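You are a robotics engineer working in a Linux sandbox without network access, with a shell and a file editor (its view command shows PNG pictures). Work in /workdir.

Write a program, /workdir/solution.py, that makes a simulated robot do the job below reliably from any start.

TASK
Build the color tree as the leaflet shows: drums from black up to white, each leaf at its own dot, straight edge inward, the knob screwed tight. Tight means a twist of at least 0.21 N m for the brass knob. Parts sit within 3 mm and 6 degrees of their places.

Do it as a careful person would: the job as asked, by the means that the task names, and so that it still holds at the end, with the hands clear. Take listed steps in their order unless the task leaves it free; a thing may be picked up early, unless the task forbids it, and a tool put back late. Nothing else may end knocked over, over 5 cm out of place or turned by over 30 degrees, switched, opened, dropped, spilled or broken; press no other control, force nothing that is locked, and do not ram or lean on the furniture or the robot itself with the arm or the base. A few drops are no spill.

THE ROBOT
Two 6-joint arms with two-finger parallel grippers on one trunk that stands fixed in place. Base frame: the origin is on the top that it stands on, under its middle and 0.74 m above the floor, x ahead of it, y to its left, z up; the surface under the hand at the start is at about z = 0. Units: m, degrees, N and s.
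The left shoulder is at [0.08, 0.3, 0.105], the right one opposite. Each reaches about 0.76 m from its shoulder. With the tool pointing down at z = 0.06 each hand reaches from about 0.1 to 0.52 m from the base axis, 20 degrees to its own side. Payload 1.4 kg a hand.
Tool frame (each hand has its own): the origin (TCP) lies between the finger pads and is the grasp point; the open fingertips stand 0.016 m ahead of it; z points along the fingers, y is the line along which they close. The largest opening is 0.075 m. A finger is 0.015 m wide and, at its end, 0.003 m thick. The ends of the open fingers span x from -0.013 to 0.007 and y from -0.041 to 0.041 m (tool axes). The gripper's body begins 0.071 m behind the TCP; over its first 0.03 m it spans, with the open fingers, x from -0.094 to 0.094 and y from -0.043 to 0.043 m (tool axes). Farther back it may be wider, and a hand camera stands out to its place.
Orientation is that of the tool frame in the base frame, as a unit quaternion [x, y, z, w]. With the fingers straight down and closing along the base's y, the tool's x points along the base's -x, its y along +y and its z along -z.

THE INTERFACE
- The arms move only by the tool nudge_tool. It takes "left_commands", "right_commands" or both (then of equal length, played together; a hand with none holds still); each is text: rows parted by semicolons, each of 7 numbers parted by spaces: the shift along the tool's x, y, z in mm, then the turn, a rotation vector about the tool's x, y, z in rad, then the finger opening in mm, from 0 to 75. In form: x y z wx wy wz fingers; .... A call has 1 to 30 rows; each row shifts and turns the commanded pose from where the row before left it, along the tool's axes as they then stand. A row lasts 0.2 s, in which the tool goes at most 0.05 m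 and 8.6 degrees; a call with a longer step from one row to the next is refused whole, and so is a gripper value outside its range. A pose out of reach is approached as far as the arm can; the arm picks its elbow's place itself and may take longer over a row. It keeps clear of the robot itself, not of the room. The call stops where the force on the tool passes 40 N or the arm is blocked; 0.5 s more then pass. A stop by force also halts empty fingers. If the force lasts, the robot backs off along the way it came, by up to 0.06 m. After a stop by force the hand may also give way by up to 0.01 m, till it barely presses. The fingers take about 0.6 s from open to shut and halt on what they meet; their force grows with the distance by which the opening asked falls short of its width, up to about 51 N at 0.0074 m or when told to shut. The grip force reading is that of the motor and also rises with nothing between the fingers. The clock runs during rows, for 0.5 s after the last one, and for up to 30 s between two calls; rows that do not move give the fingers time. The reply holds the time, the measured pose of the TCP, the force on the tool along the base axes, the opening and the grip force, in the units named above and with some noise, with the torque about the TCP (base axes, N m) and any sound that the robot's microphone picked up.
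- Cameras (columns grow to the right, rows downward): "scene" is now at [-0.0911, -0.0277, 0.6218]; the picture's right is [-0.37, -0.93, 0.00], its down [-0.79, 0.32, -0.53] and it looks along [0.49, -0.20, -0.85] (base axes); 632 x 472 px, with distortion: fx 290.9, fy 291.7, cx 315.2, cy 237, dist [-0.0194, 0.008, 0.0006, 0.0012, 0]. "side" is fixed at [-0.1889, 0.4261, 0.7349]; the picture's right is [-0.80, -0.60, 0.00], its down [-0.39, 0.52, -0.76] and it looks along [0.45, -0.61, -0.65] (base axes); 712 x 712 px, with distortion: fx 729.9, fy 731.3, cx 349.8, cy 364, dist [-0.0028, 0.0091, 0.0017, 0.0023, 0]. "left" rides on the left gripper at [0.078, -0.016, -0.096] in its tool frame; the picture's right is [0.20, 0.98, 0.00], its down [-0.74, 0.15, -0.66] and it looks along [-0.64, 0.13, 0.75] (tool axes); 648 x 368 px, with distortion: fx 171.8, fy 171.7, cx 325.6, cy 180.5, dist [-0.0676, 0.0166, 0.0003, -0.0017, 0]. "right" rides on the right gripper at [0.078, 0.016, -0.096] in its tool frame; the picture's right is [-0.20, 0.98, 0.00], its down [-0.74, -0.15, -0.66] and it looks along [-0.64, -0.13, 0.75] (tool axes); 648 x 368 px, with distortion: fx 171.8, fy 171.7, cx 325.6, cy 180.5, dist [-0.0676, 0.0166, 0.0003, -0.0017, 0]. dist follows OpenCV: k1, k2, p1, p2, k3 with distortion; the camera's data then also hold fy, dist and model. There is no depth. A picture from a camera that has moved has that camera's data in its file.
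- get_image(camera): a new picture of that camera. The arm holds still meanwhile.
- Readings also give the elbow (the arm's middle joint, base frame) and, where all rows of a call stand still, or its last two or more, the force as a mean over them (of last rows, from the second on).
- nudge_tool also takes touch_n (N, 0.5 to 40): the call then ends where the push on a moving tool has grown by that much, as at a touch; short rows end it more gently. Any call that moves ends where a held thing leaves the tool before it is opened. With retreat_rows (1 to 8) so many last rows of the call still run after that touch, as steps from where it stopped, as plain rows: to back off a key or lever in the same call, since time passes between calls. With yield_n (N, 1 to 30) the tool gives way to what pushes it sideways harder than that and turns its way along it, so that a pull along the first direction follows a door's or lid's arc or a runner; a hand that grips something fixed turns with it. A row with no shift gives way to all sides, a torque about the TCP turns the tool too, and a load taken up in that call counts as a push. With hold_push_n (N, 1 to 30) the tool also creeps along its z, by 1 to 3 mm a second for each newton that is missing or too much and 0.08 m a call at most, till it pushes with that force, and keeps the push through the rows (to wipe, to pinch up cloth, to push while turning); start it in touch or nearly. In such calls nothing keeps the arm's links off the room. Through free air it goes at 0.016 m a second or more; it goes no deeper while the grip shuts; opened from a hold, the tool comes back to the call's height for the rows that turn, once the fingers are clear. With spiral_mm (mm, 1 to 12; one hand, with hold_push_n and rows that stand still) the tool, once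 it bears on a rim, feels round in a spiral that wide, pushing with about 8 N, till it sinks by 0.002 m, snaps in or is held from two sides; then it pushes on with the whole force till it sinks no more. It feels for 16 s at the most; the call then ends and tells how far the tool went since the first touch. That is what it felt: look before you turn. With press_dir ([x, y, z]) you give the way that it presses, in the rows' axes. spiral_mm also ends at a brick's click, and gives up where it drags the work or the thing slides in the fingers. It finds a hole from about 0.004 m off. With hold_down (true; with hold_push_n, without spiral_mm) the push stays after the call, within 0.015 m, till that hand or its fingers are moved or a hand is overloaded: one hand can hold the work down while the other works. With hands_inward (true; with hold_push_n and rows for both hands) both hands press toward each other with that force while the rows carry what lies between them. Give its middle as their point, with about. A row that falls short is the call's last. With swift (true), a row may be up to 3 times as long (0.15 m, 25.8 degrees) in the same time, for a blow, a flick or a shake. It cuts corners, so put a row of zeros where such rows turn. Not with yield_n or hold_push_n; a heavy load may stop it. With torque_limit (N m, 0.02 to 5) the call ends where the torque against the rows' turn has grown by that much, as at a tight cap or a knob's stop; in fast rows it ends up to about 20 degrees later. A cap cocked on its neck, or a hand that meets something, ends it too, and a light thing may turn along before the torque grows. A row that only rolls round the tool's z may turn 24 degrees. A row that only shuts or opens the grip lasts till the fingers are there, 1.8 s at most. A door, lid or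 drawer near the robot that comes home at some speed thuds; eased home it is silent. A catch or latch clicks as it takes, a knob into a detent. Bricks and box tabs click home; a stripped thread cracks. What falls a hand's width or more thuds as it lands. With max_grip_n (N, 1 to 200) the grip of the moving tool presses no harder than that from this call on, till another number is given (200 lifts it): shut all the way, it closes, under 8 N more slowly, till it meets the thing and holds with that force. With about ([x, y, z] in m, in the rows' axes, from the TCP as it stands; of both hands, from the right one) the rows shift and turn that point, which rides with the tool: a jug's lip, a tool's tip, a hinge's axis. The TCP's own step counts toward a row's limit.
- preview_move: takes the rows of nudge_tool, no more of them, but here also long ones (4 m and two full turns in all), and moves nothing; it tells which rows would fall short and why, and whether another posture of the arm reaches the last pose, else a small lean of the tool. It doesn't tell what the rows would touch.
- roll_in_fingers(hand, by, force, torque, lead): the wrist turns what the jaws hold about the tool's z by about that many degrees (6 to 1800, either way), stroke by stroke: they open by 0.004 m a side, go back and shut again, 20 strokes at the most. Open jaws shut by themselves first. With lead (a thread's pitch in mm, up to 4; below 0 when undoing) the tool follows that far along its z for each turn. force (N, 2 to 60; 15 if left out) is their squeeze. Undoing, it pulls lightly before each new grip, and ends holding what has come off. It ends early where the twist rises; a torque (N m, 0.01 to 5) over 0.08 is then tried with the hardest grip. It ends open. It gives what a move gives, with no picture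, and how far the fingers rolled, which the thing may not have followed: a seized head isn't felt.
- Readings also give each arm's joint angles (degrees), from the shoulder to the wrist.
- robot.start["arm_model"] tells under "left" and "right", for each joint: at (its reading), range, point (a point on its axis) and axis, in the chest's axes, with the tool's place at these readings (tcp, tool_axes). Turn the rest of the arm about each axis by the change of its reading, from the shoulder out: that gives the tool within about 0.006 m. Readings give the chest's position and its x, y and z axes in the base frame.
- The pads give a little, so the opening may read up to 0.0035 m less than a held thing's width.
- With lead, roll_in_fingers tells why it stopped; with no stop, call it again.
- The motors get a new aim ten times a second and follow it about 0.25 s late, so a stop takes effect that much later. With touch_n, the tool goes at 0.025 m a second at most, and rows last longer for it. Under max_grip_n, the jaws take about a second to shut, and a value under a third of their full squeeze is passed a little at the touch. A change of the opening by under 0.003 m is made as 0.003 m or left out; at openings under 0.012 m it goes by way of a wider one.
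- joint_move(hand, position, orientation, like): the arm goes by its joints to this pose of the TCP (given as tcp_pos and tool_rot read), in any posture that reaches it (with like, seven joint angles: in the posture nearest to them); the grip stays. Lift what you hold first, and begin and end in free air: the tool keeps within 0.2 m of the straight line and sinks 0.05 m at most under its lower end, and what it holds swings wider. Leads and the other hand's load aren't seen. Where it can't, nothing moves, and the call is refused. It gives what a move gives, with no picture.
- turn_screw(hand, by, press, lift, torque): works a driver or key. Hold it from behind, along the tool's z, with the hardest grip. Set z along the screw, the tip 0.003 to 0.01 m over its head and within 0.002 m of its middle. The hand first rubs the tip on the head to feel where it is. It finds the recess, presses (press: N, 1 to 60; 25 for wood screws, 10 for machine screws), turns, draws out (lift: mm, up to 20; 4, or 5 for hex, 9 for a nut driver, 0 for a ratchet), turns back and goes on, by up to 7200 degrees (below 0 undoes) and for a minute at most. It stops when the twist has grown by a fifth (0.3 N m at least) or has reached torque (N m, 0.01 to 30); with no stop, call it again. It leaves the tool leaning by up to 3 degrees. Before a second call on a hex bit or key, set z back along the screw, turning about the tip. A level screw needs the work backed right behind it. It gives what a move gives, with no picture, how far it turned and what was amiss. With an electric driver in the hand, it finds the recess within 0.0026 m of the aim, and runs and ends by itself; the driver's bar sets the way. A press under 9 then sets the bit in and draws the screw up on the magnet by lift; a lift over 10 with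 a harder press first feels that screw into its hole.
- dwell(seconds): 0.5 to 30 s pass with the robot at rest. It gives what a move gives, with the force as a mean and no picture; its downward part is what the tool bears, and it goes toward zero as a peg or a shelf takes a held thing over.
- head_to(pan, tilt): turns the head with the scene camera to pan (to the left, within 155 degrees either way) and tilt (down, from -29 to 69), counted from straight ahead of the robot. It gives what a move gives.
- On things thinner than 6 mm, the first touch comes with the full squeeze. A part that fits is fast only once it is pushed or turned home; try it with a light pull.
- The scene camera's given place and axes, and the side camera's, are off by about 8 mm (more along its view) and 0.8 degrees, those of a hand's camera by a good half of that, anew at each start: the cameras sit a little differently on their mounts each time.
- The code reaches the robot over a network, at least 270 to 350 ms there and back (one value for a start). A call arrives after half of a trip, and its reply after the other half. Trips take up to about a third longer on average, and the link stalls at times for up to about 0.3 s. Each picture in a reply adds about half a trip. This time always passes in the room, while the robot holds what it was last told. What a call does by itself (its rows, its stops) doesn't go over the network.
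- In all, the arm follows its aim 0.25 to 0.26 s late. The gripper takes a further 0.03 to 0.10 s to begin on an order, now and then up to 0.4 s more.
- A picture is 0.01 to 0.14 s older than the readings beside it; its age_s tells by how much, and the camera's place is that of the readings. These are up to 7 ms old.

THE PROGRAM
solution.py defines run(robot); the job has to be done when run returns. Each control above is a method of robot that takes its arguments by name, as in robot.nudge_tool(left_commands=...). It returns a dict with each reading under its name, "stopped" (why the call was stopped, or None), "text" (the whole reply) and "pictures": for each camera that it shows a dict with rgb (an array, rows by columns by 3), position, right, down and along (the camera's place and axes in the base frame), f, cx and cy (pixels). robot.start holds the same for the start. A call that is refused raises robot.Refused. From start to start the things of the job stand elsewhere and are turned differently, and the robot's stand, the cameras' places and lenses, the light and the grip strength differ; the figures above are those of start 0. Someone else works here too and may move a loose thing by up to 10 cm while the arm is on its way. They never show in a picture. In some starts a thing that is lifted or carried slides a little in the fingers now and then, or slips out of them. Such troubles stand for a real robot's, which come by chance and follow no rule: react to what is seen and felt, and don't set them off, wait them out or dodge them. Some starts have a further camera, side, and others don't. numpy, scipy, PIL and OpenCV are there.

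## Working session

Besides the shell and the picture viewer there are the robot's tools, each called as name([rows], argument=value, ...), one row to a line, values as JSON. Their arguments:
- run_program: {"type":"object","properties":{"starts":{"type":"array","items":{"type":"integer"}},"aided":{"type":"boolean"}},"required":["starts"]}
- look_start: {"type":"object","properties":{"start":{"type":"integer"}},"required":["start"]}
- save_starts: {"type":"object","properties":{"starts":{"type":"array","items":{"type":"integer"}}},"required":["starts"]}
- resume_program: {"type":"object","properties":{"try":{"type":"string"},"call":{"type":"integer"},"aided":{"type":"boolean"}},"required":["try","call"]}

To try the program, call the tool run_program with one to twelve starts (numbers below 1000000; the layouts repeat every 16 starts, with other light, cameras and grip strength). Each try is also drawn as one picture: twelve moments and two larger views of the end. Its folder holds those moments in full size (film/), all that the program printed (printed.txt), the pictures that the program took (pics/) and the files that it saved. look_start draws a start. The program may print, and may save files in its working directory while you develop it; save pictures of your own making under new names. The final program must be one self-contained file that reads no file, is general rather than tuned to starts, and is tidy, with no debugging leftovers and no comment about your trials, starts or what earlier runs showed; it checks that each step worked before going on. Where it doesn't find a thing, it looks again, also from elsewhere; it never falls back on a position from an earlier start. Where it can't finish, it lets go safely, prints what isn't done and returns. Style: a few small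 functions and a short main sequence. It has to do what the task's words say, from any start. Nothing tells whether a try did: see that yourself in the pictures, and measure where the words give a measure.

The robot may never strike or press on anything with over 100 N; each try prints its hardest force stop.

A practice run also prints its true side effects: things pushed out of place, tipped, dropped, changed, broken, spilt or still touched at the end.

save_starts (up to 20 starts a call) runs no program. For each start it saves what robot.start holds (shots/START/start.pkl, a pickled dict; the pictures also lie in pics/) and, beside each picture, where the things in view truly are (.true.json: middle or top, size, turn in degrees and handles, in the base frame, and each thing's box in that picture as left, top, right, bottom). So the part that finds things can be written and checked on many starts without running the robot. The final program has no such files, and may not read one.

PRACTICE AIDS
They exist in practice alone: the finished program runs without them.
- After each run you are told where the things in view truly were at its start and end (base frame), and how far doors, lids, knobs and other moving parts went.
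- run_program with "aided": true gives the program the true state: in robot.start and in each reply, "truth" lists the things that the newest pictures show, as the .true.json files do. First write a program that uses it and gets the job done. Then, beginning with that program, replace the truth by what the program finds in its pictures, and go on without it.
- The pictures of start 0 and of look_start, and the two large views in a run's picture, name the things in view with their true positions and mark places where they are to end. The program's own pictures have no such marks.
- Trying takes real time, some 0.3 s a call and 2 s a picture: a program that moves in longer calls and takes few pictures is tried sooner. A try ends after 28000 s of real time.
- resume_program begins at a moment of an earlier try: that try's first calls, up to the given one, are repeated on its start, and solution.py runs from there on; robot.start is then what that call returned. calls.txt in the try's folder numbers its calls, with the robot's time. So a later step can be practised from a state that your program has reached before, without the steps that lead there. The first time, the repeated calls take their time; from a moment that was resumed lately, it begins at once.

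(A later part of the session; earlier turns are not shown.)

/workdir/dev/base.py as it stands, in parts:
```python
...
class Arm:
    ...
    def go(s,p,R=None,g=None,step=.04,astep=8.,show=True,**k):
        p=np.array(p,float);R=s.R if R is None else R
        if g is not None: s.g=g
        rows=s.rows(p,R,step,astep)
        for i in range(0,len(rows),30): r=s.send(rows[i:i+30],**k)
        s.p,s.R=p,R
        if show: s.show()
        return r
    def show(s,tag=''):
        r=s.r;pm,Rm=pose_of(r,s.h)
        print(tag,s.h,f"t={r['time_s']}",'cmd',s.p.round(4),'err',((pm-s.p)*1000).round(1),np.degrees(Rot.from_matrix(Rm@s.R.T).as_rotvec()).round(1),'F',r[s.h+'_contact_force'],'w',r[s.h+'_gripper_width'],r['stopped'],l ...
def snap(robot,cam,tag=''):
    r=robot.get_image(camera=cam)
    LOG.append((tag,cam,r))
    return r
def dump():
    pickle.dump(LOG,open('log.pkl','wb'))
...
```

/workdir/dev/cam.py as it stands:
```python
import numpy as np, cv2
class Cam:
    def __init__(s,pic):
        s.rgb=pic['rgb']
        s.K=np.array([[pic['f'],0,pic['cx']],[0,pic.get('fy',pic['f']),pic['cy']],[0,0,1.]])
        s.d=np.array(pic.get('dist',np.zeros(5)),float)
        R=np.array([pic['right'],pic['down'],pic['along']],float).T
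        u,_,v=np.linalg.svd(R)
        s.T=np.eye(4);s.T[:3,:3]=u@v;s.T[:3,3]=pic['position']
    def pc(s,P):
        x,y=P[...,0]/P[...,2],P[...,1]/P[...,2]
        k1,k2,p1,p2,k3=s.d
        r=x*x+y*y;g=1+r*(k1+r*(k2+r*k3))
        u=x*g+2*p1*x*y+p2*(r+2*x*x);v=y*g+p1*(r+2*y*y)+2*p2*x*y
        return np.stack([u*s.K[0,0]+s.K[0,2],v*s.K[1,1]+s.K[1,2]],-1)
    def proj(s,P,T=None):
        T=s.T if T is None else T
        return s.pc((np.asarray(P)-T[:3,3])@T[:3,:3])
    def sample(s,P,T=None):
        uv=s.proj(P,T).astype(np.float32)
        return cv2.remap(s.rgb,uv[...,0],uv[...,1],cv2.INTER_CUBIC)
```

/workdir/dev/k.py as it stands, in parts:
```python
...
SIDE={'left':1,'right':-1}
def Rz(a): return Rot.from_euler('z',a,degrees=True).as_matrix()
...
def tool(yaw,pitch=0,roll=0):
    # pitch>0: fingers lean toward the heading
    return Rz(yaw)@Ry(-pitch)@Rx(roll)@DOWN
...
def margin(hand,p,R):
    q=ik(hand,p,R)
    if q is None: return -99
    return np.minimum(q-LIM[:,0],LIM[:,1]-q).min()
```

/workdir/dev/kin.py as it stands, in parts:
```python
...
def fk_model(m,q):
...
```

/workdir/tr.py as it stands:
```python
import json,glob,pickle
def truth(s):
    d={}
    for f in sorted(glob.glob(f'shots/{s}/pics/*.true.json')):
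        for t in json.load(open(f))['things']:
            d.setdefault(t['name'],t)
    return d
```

View /workdir/v/a.png

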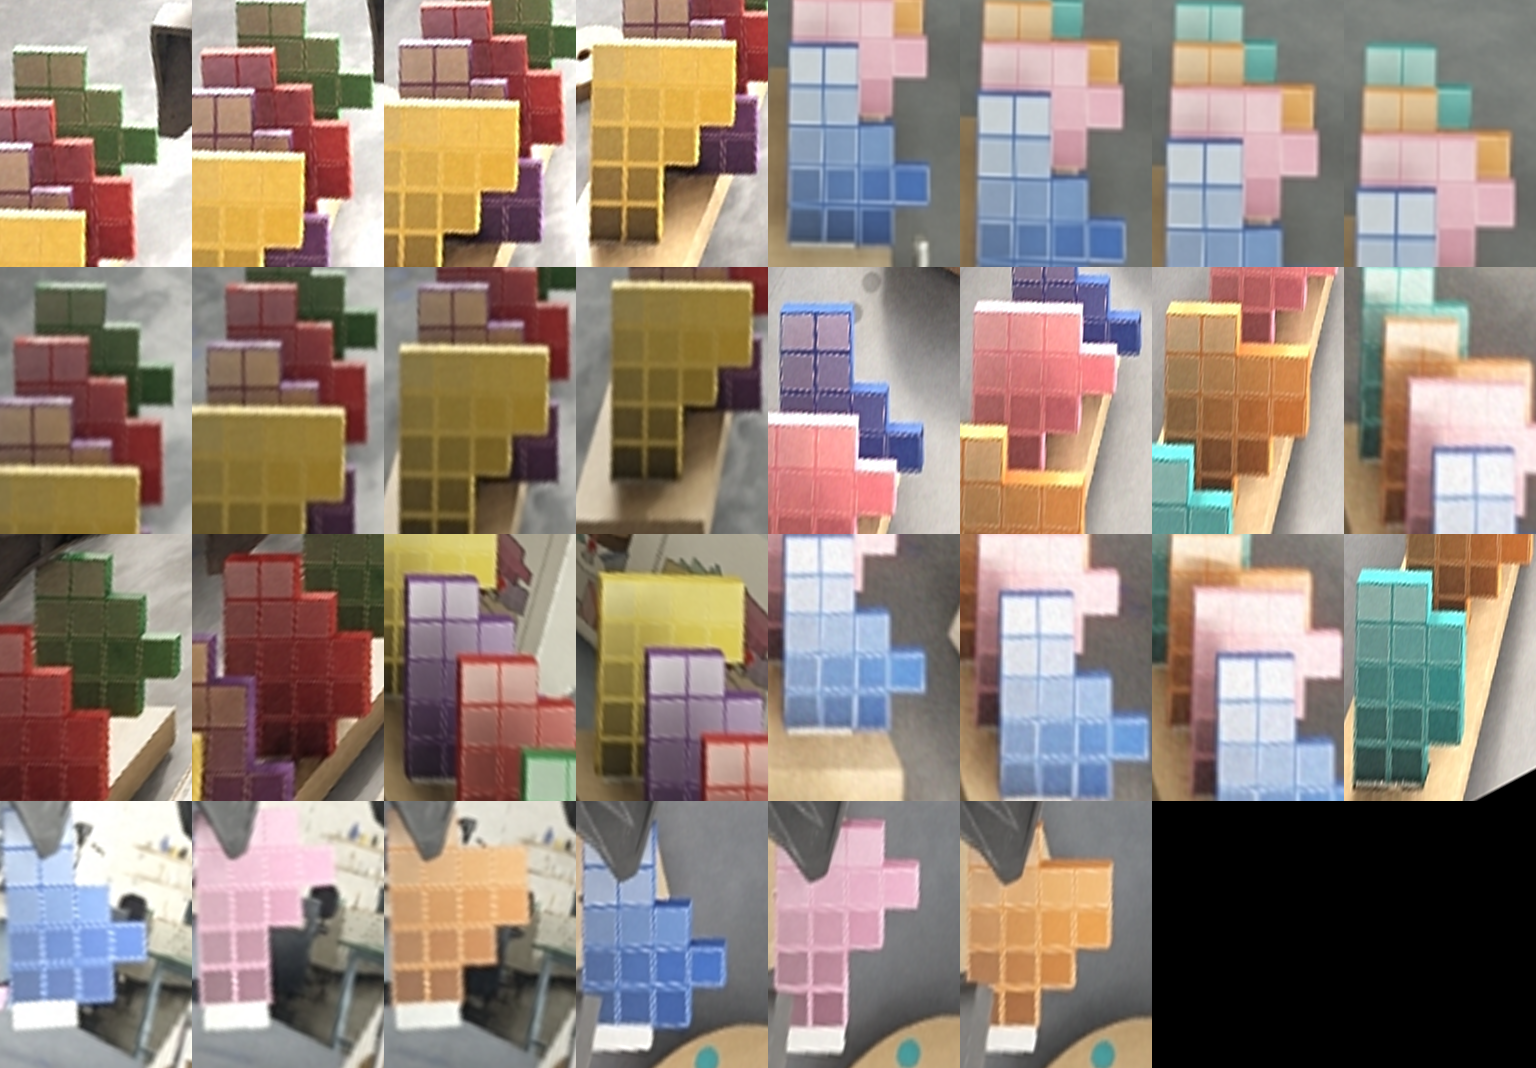

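```bash
cd /workdir
cat > dev/fit.py <<'E'
import numpy as np, cv2
from scipy.spatial.transform import Rotation as Rot
from scipy.ndimage import map_coordinates
def se3(x):
    T=np.eye(4);T[:3,:3]=Rot.from_rotvec(x[3:6]).as_matrix();T[:3,3]=x[:3];return T
def app(T,P): return P@T[:3,:3].T+T[:3,3]
def circle(c,r,n):
    a=np.arange(n)*2*np.pi/n
    return np.array(c)+r*np.stack([np.cos(a),np.sin(a),0*a],1),np.stack([-np.sin(a),np.cos(a),0*a],1)
def edges(img,uv,n,k):
    t=np.arange(-k-1,k+1.01,.5)
    P=(uv[:,None]+n[:,None]*t[None,:,None]).astype(np.float32)
    I=cv2.remap(img,P[...,0],P[...,1],cv2.INTER_CUBIC,borderMode=cv2.BORDER_REPLICATE)
    G=np.linalg.norm(I[:,2:]-I[:,:-2],axis=2);t=t[1:-1]
    pk=(G[:,1:-1]>G[:,:-2])&(G[:,1:-1]>=G[:,2:])
    S=np.where(pk,G[:,1:-1]*np.exp(-.5*(t[1:-1]/k)**2),0)
    j=S.argmax(1)+1;i=np.arange(len(j))
    a,b,c=G[i,j-1],G[i,j],G[i,j+1]
    return t[j]+.25*(a-c)/np.minimum(a-2*b+c,-1e-6),np.where(S.max(1)>0,b,0)
E
cat > dev/t1.py <<'E'
import sys;sys.path.insert(0,'dev')
from cam import *;from tr import *;from k import *;from fit import *
np.set_printoptions(precision=2,suppress=True,linewidth=200)
def dots(rr=.0805,r=.008,z=.024):
    c=[circle([rr*np.cos(a),rr*np.sin(a),z],r,16) for a in np.arange(8)*np.pi/4]
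    return np.vstack([a for a,b in c]),np.vstack([b for a,b in c])
def fitfoot(cam,F,geo=dots(),show=None):
    img=cv2.GaussianBlur(cam.rgb.astype(np.float32),(0,0),.6)
    P,D=geo
    M=np.linalg.inv(cam.T)@F
    def un(M):
        uv=cam.pc(app(M,P));d=cam.pc(app(M,P+D*1e-4))-uv
        d/=np.linalg.norm(d,axis=1)[:,None]
        return uv,np.stack([d[:,1],-d[:,0]],1)
    gx=cv2.Sobel(img,-1,1,0);gy=cv2.Sobel(img,-1,0,1)
    uv,n=un(M)
    s=np.stack(np.meshgrid(np.arange(-25,26),np.arange(-25,26)),-1).reshape(-1,2)
    Q=(uv[None]+s[:,None]).astype(np.float32)
    g=cv2.remap(gx,Q[...,0],Q[...,1],1)*n[None,:,0,None]+cv2.remap(gy,Q[...,0],Q[...,1],1)*n[None,:,1,None]
    g=g/(np.linalg.norm(g,axis=-1,keepdims=True)+30)
    sc=np.linalg.norm(g.reshape(len(s),8,16,3).mean(2),axis=-1).sum(1)
    sh=s[sc.argmax()]
    tgt=uv+sh;
    for it,k in enumerate([0,0,4,3,2,2,1.5,1.5,1.5]):
        uv,n=un(M)
        if k: 
            d,st=edges(img,uv,n,k);w=np.minimum(st/12,1)/(1+(d/(.3*k))**2)
            w*=(uv[:,1]>2)&(uv[:,1]<img.shape[0]-2)
        else: d=((tgt-uv)*n).sum(1);w=np.ones(len(d))
        J=np.stack([((cam.pc(app(se3(np.eye(6)[i]*1e-5)@M,P))-uv)*n).sum(1)/1e-5 for i in range(6)],1)
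        H=J.T@(J*w[:,None])+np.diag([1/.02**2]*3+[1/.1**2]*3)*.1
        M=se3(np.linalg.solve(H,J.T@(w*d)))@M
    if show is not None:
        v=cv2.resize(cam.rgb[...,::-1],None,fx=4,fy=4,interpolation=cv2.INTER_CUBIC)
        for u,ww in zip(uv,w): cv2.circle(v,tuple(((u+.5)*4-.5).round().astype(int)),1,(0,255,0) if ww>.5 else (0,0,255),-1)
        c=(uv.mean(0)*4).astype(int);v=cv2.copyMakeBorder(v,300,300,300,300,0);show.append(v[c[1]+50:c[1]+550,c[0]-50:c[0]+650])
    return M,w,d
if __name__=='__main__':
  L=pickle.load(open('runs/004_start3/log.pkl','rb'));sh=[]
  for tag,cam,r in L:
    if tag!='foot': continue
    t=[t for t in r['truth'] if 'foot' in t['name']][0]
    F=np.eye(4);F[:3,:3]=Rz(t['yaw']);F[:2,3]=t['centre'][:2]
    c=Cam(r['pictures'][cam])
    M,w,d=fitfoot(c,F,show=sh)
    T=F@np.linalg.inv(M)
    print(cam,'dp',(T[:3,3]-c.T[:3,3])*1000,'dr',np.degrees(Rot.from_matrix(T[:3,:3]@c.T[:3,:3].T).as_rotvec()),'n',(w>.5).sum(),'rms %.2f mean %.2f'%(np.sqrt((w*d*d).sum()/w.sum()),(w*d).sum()/w.sum()))
  cv2.imwrite('v/a.png',cv2.resize(np.vstack([np.hstack(sh[i:i+3]) for i in (3,6,12)]),None,fx=.7,fy=.7,interpolation=cv2.INTER_AREA))
E
PYTHONPATH=. python3 dev/t1.py
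```

```text
Traceback (most recent call last):
  File "/workdir/dev/t1.py", line 2, in <module>
    from cam import *;from tr import *;from k import *;from fit import *
    ^^^^^^^^^^^^^^^^^
  File "/workdir/dev/cam.py", line 1, in <module>
    import numpy as np, cv2
ModuleNotFoundError: No module named 'cv2'
```

View /workdir/v/a.png

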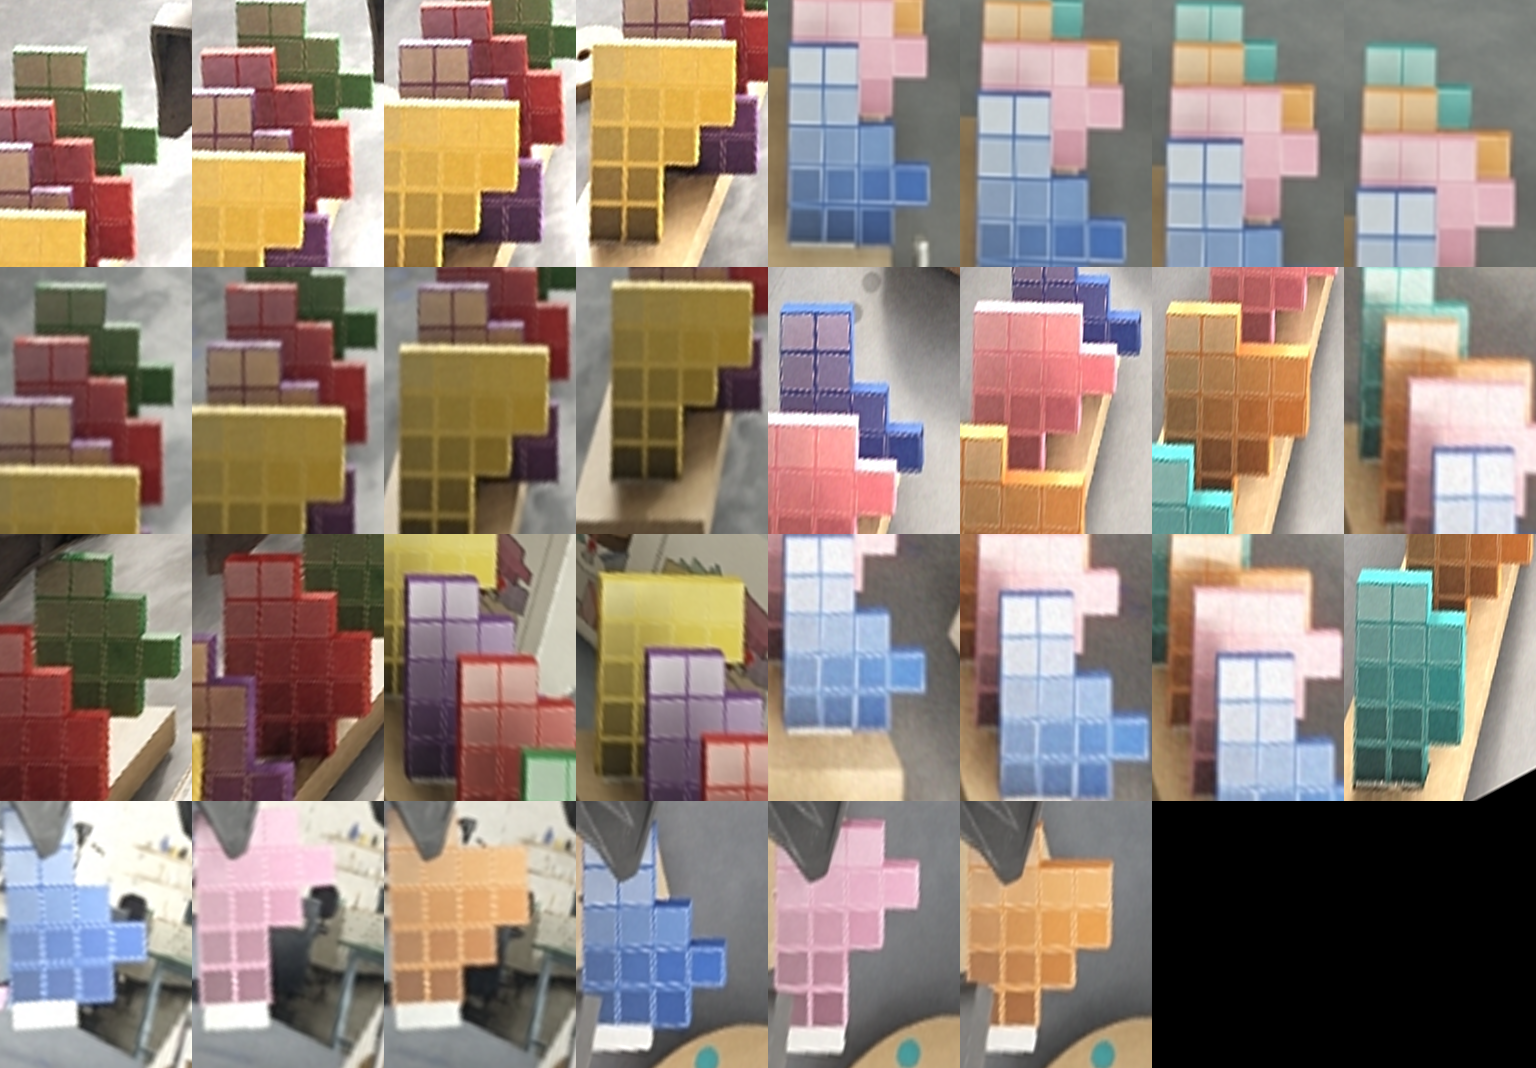

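```bash
cd /workdir; cp tr.py dev/; python3 dev/t1.py
```

```text
right dp [ 6.19  0.93 -5.38] dr [ 3.9  -0.27  4.25] n 29 rms 0.49 mean 0.09
right dp [-2.81  8.85 -2.88] dr [-0.08  1.27  1.23] n 25 rms 0.49 mean 0.10
right dp [-2.3   9.56 -7.17] dr [ 2.49 -1.12  2.17] n 26 rms 0.47 mean 0.09
right dp [-8.13  7.88 -1.67] dr [ 1.28 -0.3   1.28] n 27 rms 0.47 mean 0.08
right dp [ 5.52 -3.77 -1.74] dr [-3.05  6.74  2.66] n 27 rms 0.47 mean 0.03
right dp [ 9.52  8.27 13.2 ] dr [-9.74  8.01 -4.93] n 21 rms 0.51 mean 0.04
right dp [ 8.9  13.34  0.27] dr [-7.44  5.95 -0.99] n 21 rms 0.54 mean 0.06
right dp [11.7  -1.74  8.54] dr [2.41 1.03 3.58] n 29 rms 0.45 mean 0.03
right dp [13.9   5.07 -3.17] dr [1.24 5.65 2.8 ] n 17 rms 0.46 mean -0.07
right dp [ -1.93   2.54 -19.06] dr [ 2.97 -3.5   3.98] n 32 rms 0.47 mean 0.05
left dp [ 7.21  0.67 -6.71] dr [3.41 1.59 2.82] n 105 rms 0.25 mean 0.16
left dp [ 5.75  4.64 12.81] dr [4.91 3.62 2.55] n 29 rms 0.43 mean 0.06
left dp [11.78  9.58 10.46] dr [2.49 4.55 0.84] n 32 rms 0.47 mean -0.01
left dp [11.06  3.55  8.77] dr [5.09 3.04 2.33] n 37 rms 0.43 mean 0.06
left dp [ 9.45  4.12 -8.84] dr [3.2  2.03 2.33] n 87 rms 0.29 mean 0.10
left dp [ 6.24 -1.55 -8.64] dr [4.36 1.78 3.35] n 65 rms 0.34 mean 0.08
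left dp [  6.81   1.89 -10.58] dr [3.43 1.4  2.24] n 123 rms 0.22 mean 0.15
left dp [  7.81   4.08 -13.09] dr [3.07 1.2  1.92] n 79 rms 0.24 mean 0.12
left dp [ 4.75  1.69 -9.81] dr [3.5  2.01 2.14] n 99 rms 0.23 mean 0.13
```

View /workdir/v/a.png

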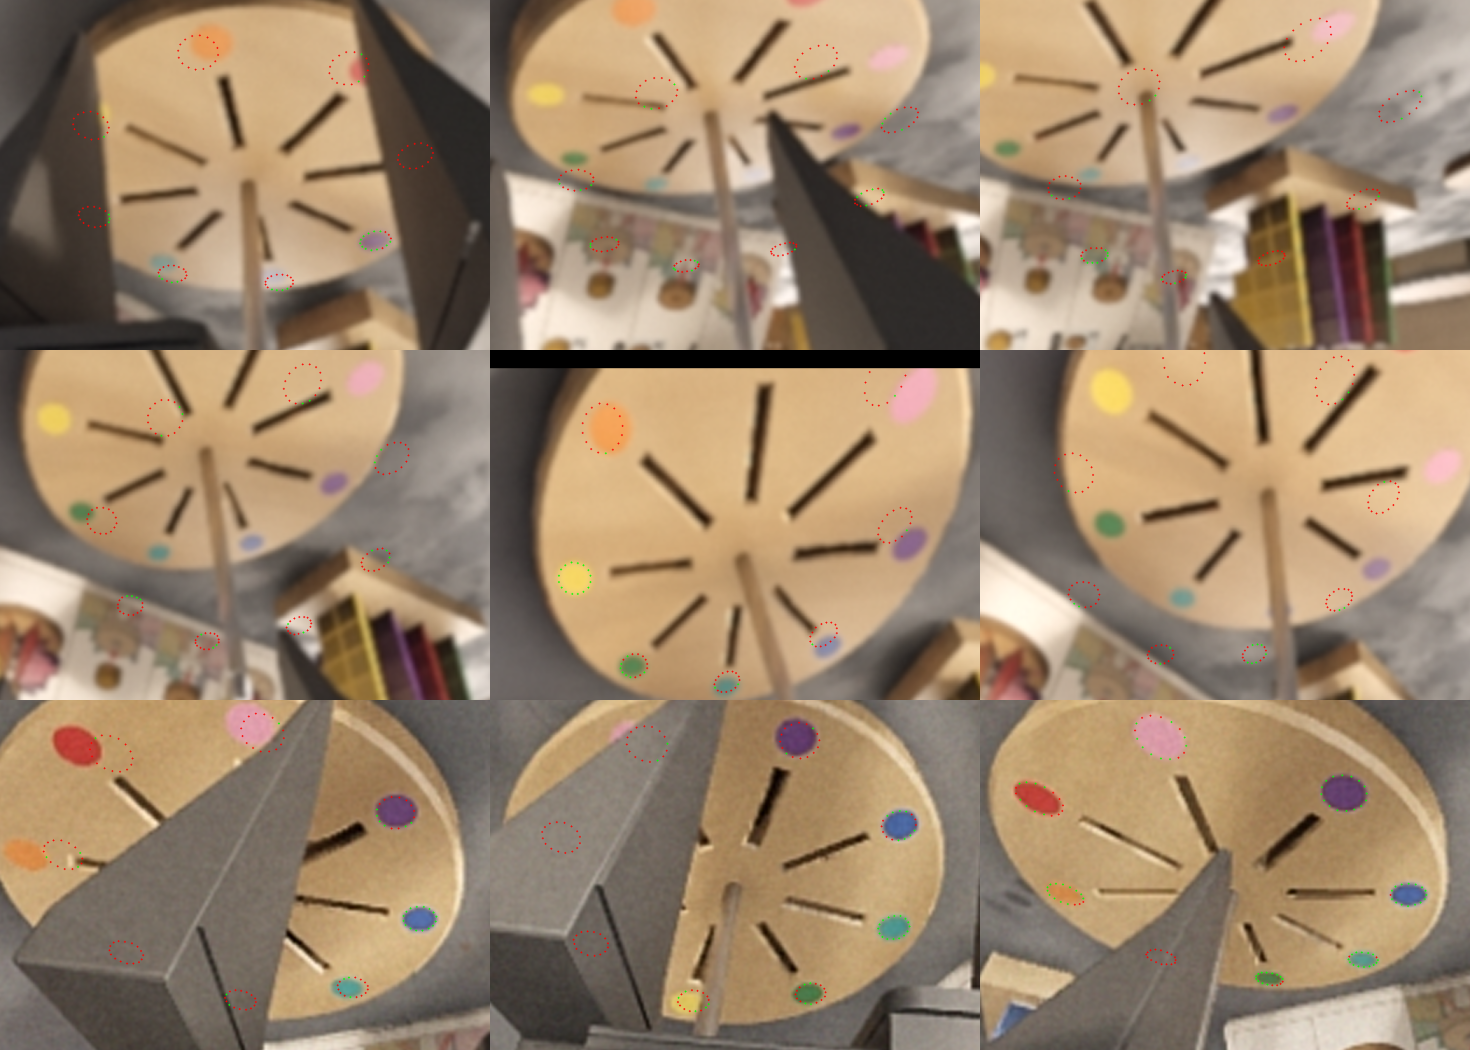

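```bash
cd /workdir; cat > dev/e4.py <<'E'
def run(robot):
    L,R=Arm(robot,'left'),Arm(robot,'right')
    T={t['name']:t for t in robot.start['truth']}
    f=np.array(T['color tree foot']['centre']);f[2]=0
    rng=np.random.default_rng(1)
    L.go(L.p+[-.03,0,.1],tool(0,30),show=False);R.go(R.p+[-.03,0,.1],tool(-20,30),show=False)
    L.go([.25,.35,.25],tool(0,35),show=False);R.go([.25,-.35,.25],tool(0,35),show=False)
    for A in (R,L):
        s=SIDE[A.h]
        A.go([.25,.3*s,.2],tool(0,20),show=False)
        for g in (75,50,25,0):
            A.go(A.p,g=g,show=False);A.go(A.p,show=False);r=snap(robot,A.h,'finger');r['read']=A.r
        A.go([.25,.3*s,.25],tool(0,35),show=False)
        az=np.degrees(np.arctan2(f[1]-.3*s,f[0]-.06))
        n=0
        while n<22:
            y=az+rng.uniform(-50,50);a=rng.uniform(10,45)
            p=f+Rz(y+rng.uniform(-25,25))@[-rng.uniform(.04,.12),0,rng.uniform(.2,.25)]
            if margin(A.h,p,tool(y,a))<4 or p[2]-.078*np.sin(np.radians(a))+.096*np.cos(np.radians(a))<.2: continue
            c=p+tool(y,a)@[.078,0,-.096]
            v=tool(y,a).T@(f+[0,0,.024]-c)
            if np.degrees(np.arctan2(-v[0],v[2]))<3: continue
            A.go(p,tool(y,a),show=False);A.go(p,show=False);r=snap(robot,A.h,'foot');r['read']=A.r;n+=1
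        A.go([.25,.35*s,.25],tool(0,35),show=False)
    dump()
E
cat dev/k.py dev/base.py dev/e4.py > solution.py
```

```text
(no output)
```

run_program(starts=[1,4,9], aided=true)

```text
start 1: the program ran to its end; ended at 198 s after 166 calls; force stops 0; side effects: none; picture: runs/006_start1/film.png
truly, at the start (base frame, m): color tree foot middle [0.361, 0.021, 0.087], turned 168.0 degrees; black drum middle [0.231, -0.156, 0.016], turned 64.0 degrees; dark grey drum middle [0.227, 0.193, 0.014], turned -80.0 degrees; light grey drum middle [0.145, -0.219, 0.016], turned 146.0 degrees; white drum middle [0.188, 0.12, 0.015], turned -34.0 degrees; green hue leaf middle [0.386, 0.323, 0.075], turned 2.0 degrees; red hue leaf middle [0.387, 0.277, 0.076], turned 2.0 degrees; purple hue leaf middle [0.389, 0.231, 0.076], turned 2.0 degrees; yellow hue leaf middle [0.391, 0.185, 0.075], turned 2.0 degrees; blue hue leaf middle [0.472, -0.14, 0.076], turned -1.0 degrees; pink hue leaf middle [0.472, -0.186, 0.075], turned -1.0 degrees; orange hue leaf middle [0.471, -0.232, 0.075], turned -1.0 degrees; teal hue leaf middle [0.46, -0.283, 0.075], turned -1.0 degrees; top disc middle [0.256, 0.312, 0.007], turned 62.0 degrees; brass knob middle [0.313, -0.173, 0.009], turned -155.0 degrees; leaf holder middle [0.367, 0.253, 0.012], turned -88.0 degrees
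truly, at the end (base frame, m): color tree foot middle [0.361, 0.021, 0.087], turned 168.0 degrees; black drum middle [0.231, -0.156, 0.016], turned 64.0 degrees; dark grey drum middle [0.227, 0.193, 0.014], turned -80.0 degrees; light grey drum middle [0.145, -0.219, 0.016], turned 146.0 degrees; white drum middle [0.188, 0.12, 0.015], turned -34.0 degrees; green hue leaf middle [0.386, 0.323, 0.075], turned 2.0 degrees; red hue leaf middle [0.387, 0.277, 0.076], turned 2.0 degrees; purple hue leaf middle [0.389, 0.231, 0.076], turned 2.0 degrees; yellow hue leaf middle [0.391, 0.185, 0.075], turned 2.0 degrees; blue hue leaf middle [0.472, -0.14, 0.076], turned -1.0 degrees; pink hue leaf middle [0.472, -0.186, 0.075], turned -1.0 degrees; orange hue leaf middle [0.471, -0.232, 0.075], turned -1.0 degrees; teal hue leaf middle [0.46, -0.283, 0.075], turned -1.0 degrees; top disc middle [0.256, 0.312, 0.007], turned 62.0 degrees; brass knob middle [0.313, -0.173, 0.009], turned -155.0 degrees; leaf holder middle [0.367, 0.253, 0.012], turned -88.0 degrees

start 4: the program ran to its end; ended at 193 s after 166 calls; force stops 0; side effects: none; picture: runs/006_start4/film.png
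truly, at the start (base frame, m): color tree foot middle [0.375, -0.037, 0.087], turned -177.0 degrees; black drum middle [0.198, -0.189, 0.016], turned -34.0 degrees; dark grey drum middle [0.266, 0.145, 0.014], turned -94.0 degrees; light grey drum middle [0.265, -0.23, 0.016], turned 171.0 degrees; white drum middle [0.189, 0.09, 0.015], turned 33.0 degrees; green hue leaf middle [0.48, 0.256, 0.075], turned -12.0 degrees; red hue leaf middle [0.471, 0.211, 0.076], turned -12.0 degrees; purple hue leaf middle [0.461, 0.166, 0.076], turned -12.0 degrees; yellow hue leaf middle [0.452, 0.121, 0.075], turned -12.0 degrees; blue hue leaf middle [0.457, -0.226, 0.076], turned -23.0 degrees; pink hue leaf middle [0.44, -0.269, 0.075], turned -23.0 degrees; orange hue leaf middle [0.422, -0.311, 0.075], turned -23.0 degrees; teal hue leaf middle [0.394, -0.349, 0.075], turned -23.0 degrees; top disc middle [0.255, 0.34, 0.007], turned -93.0 degrees; brass knob middle [0.203, -0.331, 0.009], turned -13.0 degrees; leaf holder middle [0.445, 0.192, 0.012], turned -102.0 degrees
truly, at the end (base frame, m): color tree foot middle [0.375, -0.037, 0.087], turned -177.0 degrees; black drum middle [0.198, -0.189, 0.016], turned -34.0 degrees; dark grey drum middle [0.266, 0.145, 0.014], turned -94.0 degrees; light grey drum middle [0.265, -0.23, 0.016], turned 171.0 degrees; white drum middle [0.189, 0.09, 0.015], turned 33.0 degrees; green hue leaf middle [0.48, 0.256, 0.075], turned -12.0 degrees; red hue leaf middle [0.471, 0.211, 0.076], turned -12.0 degrees; purple hue leaf middle [0.461, 0.166, 0.076], turned -12.0 degrees; yellow hue leaf middle [0.452, 0.121, 0.075], turned -12.0 degrees; blue hue leaf middle [0.457, -0.226, 0.076], turned -23.0 degrees; pink hue leaf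 middle [0.44, -0.269, 0.075], turned -23.0 degrees; orange hue leaf middle [0.422, -0.311, 0.075], turned -23.0 degrees; teal hue leaf middle [0.394, -0.349, 0.075], turned -23.0 degrees; top disc middle [0.255, 0.34, 0.007], turned -93.0 degrees; brass knob middle [0.203, -0.331, 0.009], turned -13.0 degrees; leaf holder middle [0.411, -0.281, 0.012], turned -113.0 degrees

start 9: the program ran to its end; ended at 197 s after 166 calls; force stops 0; side effects: none; picture: runs/006_start9/film.png
truly, at the start (base frame, m): color tree foot middle [0.361, -0.081, 0.087], turned -97.0 degrees; black drum middle [0.247, -0.236, 0.016], turned 155.0 degrees; dark grey drum middle [0.251, 0.134, 0.014], turned -21.0 degrees; light grey drum middle [0.165, -0.258, 0.016], turned 30.0 degrees; white drum middle [0.154, -0.007, 0.015], turned 98.0 degrees; green hue leaf middle [0.378, 0.256, 0.075], turned 2.0 degrees; red hue leaf middle [0.379, 0.21, 0.076], turned 2.0 degrees; purple hue leaf middle [0.38, 0.165, 0.076], turned 2.0 degrees; yellow hue leaf middle [0.382, 0.119, 0.075], turned 2.0 degrees; blue hue leaf middle [0.326, -0.318, 0.076], turned 19.0 degrees; pink hue leaf middle [0.341, -0.361, 0.075], turned 19.0 degrees; orange hue leaf middle [0.356, -0.404, 0.075], turned 19.0 degrees; teal hue leaf middle [0.361, -0.451, 0.075], turned 19.0 degrees; top disc middle [0.169, 0.158, 0.007], turned -101.0 degrees; brass knob middle [0.189, -0.458, 0.009], turned -159.0 degrees; leaf holder middle [0.359, 0.187, 0.012], turned -88.0 degrees
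truly, at the end (base frame, m): color tree foot middle [0.361, -0.081, 0.087], turned -97.0 degrees; black drum middle [0.247, -0.236, 0.016], turned 155.0 degrees; dark grey drum middle [0.251, 0.134, 0.014], turned -21.0 degrees; light grey drum middle [0.165, -0.258, 0.016], turned 30.0 degrees; white drum middle [0.154, -0.007, 0.015], turned 98.0 degrees; green hue leaf middle [0.378, 0.256, 0.075], turned 2.0 degrees; red hue leaf middle [0.379, 0.21, 0.076], turned 2.0 degrees; purple hue leaf middle [0.38, 0.165, 0.076], turned 2.0 degrees; yellow hue leaf middle [0.382, 0.119, 0.075], turned 2.0 degrees; blue hue leaf middle [0.326, -0.318, 0.076], turned 19.0 degrees; pink hue leaf middle [0.341, -0.361, 0.075], turned 19.0 degrees; orange hue leaf middle [0.356, -0.404, 0.075], turned 19.0 degrees; teal hue leaf middle [0.361, -0.451, 0.075], turned 19.0 degrees; top disc middle [0.169, 0.158, 0.007], turned -101.0 degrees; brass knob middle [0.189, -0.458, 0.009], turned -159.0 degrees; leaf holder middle [0.328, -0.39, 0.012], turned -71.0 degrees
```

```bash
cd /workdir; python3 -c "
import pickle,cv2,numpy as np
L=pickle.load(open('runs/006_start1/log.pkl','rb'))
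F=[(c,r) for t,c,r in L if t=='finger']
ims=[]
for c,r in F[4:8]:
    print(c,r['read'][c+'_gripper_width'])
    im=r['pictures'][c]['rgb'][130:330,170:470,::-1]
    ims.append(cv2.resize(im,None,fx=2.6,fy=2.6,interpolation=cv2.INTER_CUBIC))
cv2.imwrite('v/a.png',np.vstack([np.hstack(ims[:2]),np.hstack(ims[2:])]))
"
```

```text
left 0.075
left 0.05
left 0.025
left 0.0
```

View /workdir/v/a.png

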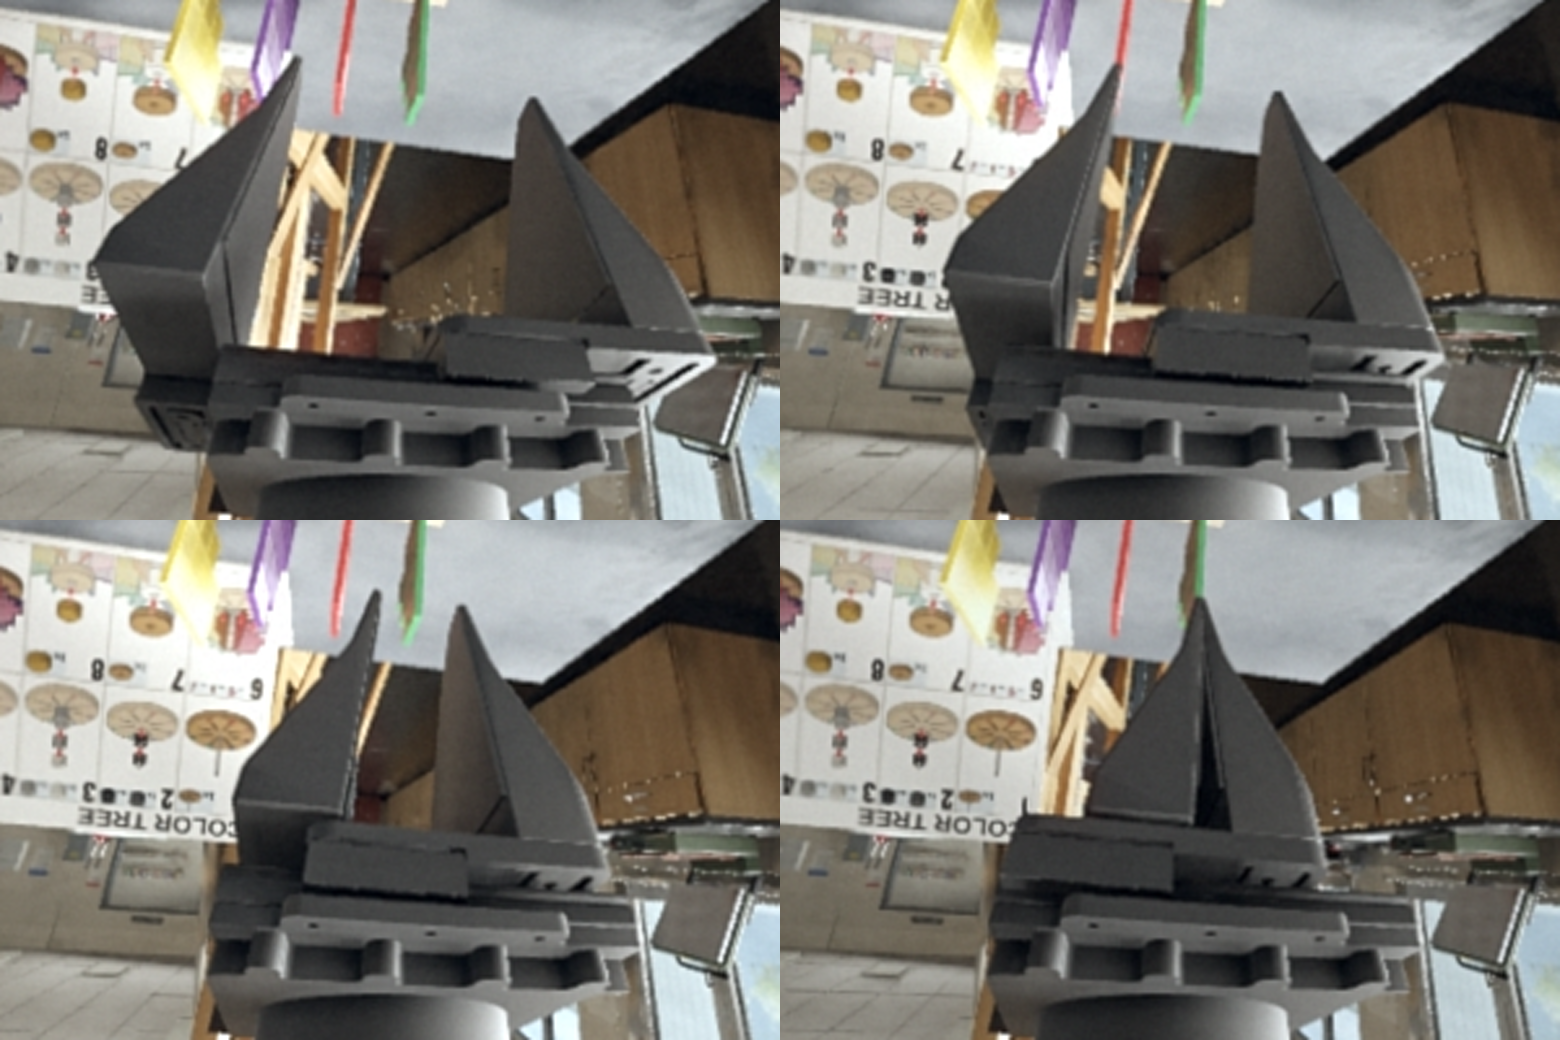

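```bash
cd /workdir; cat > dev/t2.py <<'E'
import sys;sys.path.insert(0,'dev')
from cam import *;from tr import *;from k import *;from fit import *
from scipy.optimize import least_squares
np.set_printoptions(precision=1,suppress=True,linewidth=200)
L=pickle.load(open('runs/006_start1/log.pkl','rb'))
r=[r for t,c,r in L if t=='finger'][4]
c=Cam(r['pictures']['left']);rd=r['read']
Tt=np.eye(4);Tt[:3,3]=rd['left_tcp_pos'];Tt[:3,:3]=Rot.from_quat(rd['left_tool_rot']).as_matrix()
M=np.linalg.inv(Tt)@c.T;print(M[:3]*1000)
def tri(obs,sg):
    def f(p): return np.concatenate([c.proj(p+[0,sg*w/2000,0],M)-(np.array(u)/2.6+[169.69,129.69]) for w,u in obs.items()])
    s=least_squares(f,[0,0,0.]);return s.x*1000,np.abs(s.fun).max()
print('Ltip',tri({75:(297,57),50:(338,63),25:(377,71),0:(418,77)},-1))
print('Rtip',tri({75:(533,97),50:(497,91),25:(461,85),0:(423,78)},1))
print('LA',tri({75:(207,272),50:(273,282),25:(340,292),0:(410,302)},-1))
print('Lout',tri({75:(96,262),50:(165,272),25:(235,280),0:(307,292)},-1))
print('Lout2',tri({75:(108,236),50:(177,243),25:(243,255)},-1))
print('Lpad',tri({75:(224,238),50:(287,250),25:(352,258)},-1))
print('Rpad',tri({75:(610,287),50:(558,281),25:(504,275)},1))
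print('Rout',tri({75:(715,358),50:(663,352),25:(606,345),0:(540,332)},1))
print('Rslide',tri({75:(465,318),50:(385,312),25:(310,305),0:(235,297)},1))
def ray(u,y):
    p=cv2.undistortPoints(np.array([[np.array(u)/2.6+[169.69,129.69]]]),c.K,c.d)[0,0]
    d=M[:3,:3]@[*p,1];t=(y-M[1,3])/d[1];return (M[:3,3]+t*d)*1000
for u in [(519,115),(512,200),(505,315)]: print('Rfar',ray(u,.0375))
for u in [(552,140),(580,215),(632,327)]: print('Rnear',ray(u,.0375))
E
python3 dev/t2.py
```

```text
[[ 201.7 -738.5 -643.4   76. ]
 [ 979.4  152.6  131.9  -16. ]
 [   0.8 -656.8  754.1  -94.7]]
Ltip (array([-0.6,  3.5, 22.2]), np.float64(0.39057296774745964))
Rtip (array([-1.8,  5.7, 24.2]), np.float64(0.1561990755777174))
LA (array([ -1.3,   0.5, -52. ]), np.float64(1.5255950194166985))
Lout (array([ -1.7, -18.8, -52.2]), np.float64(1.1353657805258308))
Lout2 (array([ -1.6, -19.1, -46.3]), np.float64(0.695445034804834))
Lpad (array([ -1.4,   1.5, -44.3]), np.float64(1.0038385473939968))
Rpad (array([ -2.1,   8.8, -44.3]), np.float64(0.28810015843868086))
Rout (array([  2.8,  24. , -60. ]), np.float64(3.216973351894694))
Rslide (array([  6.8, -29.6, -59.4]), np.float64(1.3708275654287263))
Rfar [-4.  37.5 16. ]
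Rfar [-20.9  37.5  -5.2]
Rfar [-39.9  37.5 -33. ]
Rnear [ 7.3 37.5 -8.2]
Rnear [  7.6  37.5 -33.3]
Rnear [ 10.8  37.5 -60.3]
```

```bash
cd /workdir; python3 -c "
import sys;sys.path.insert(0,'dev')
from cam import *;from tr import *;from k import *;from fit import *;from kin import fk_model
np.set_printoptions(precision=1,suppress=True,linewidth=200)
for s in (1,4,9):
  L=pickle.load(open(f'runs/006_start{s}/log.pkl','rb'));st=pickle.load(open(f'shots/{s}/start.pkl','rb'))
  for h in ('left','right'):
    o=[];e=[]
    for t,c,r in L:
      if c!=h: continue
      cam=Cam(r['pictures'][c]);rd=r['read']
      Tt=np.eye(4);Tt[:3,3]=rd[h+'_tcp_pos'];Tt[:3,:3]=Rot.from_quat(rd[h+'_tool_rot']).as_matrix()
      M=np.linalg.inv(Tt)@cam.T;o.append(M[:3,3]*1000)
      F=fk_model(st['arm_model'][h],rd[h+'_joint angles'])[0]
      e.append((F[:3,3]+[0,0,.105]-Tt[:3,3])*1000)
    print(s,h,np.mean(o,0),np.std(o,0),'fk',np.mean(e,0),np.std(e,0))
"
```

```text
1 left [ 76.1 -15.7 -95. ] [0.2 0.2 0.2] fk [0.1 0.  0.1] [0.1 0.2 0.2]
1 right [ 78.6  15.9 -96.5] [0.2 0.2 0.2] fk [ 0.  -0.   0.1] [0.1 0.2 0.3]
4 left [ 78.1 -16.4 -97.1] [0.2 0.2 0.2] fk [0. 0. 0.] [0.2 0.2 0.3]
4 right [ 78.   16.6 -96. ] [0.2 0.2 0.2] fk [0. 0. 0.] [0.2 0.1 0.2]
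9 left [ 78.  -16.1 -96.9] [0.2 0.2 0.2] fk [ 0. -0. -0.] [0.2 0.2 0.3]
9 right [ 78.3  16.  -96.3] [0.2 0.2 0.1] fk [-0. -0. -0.] [0.2 0.2 0.2]
```

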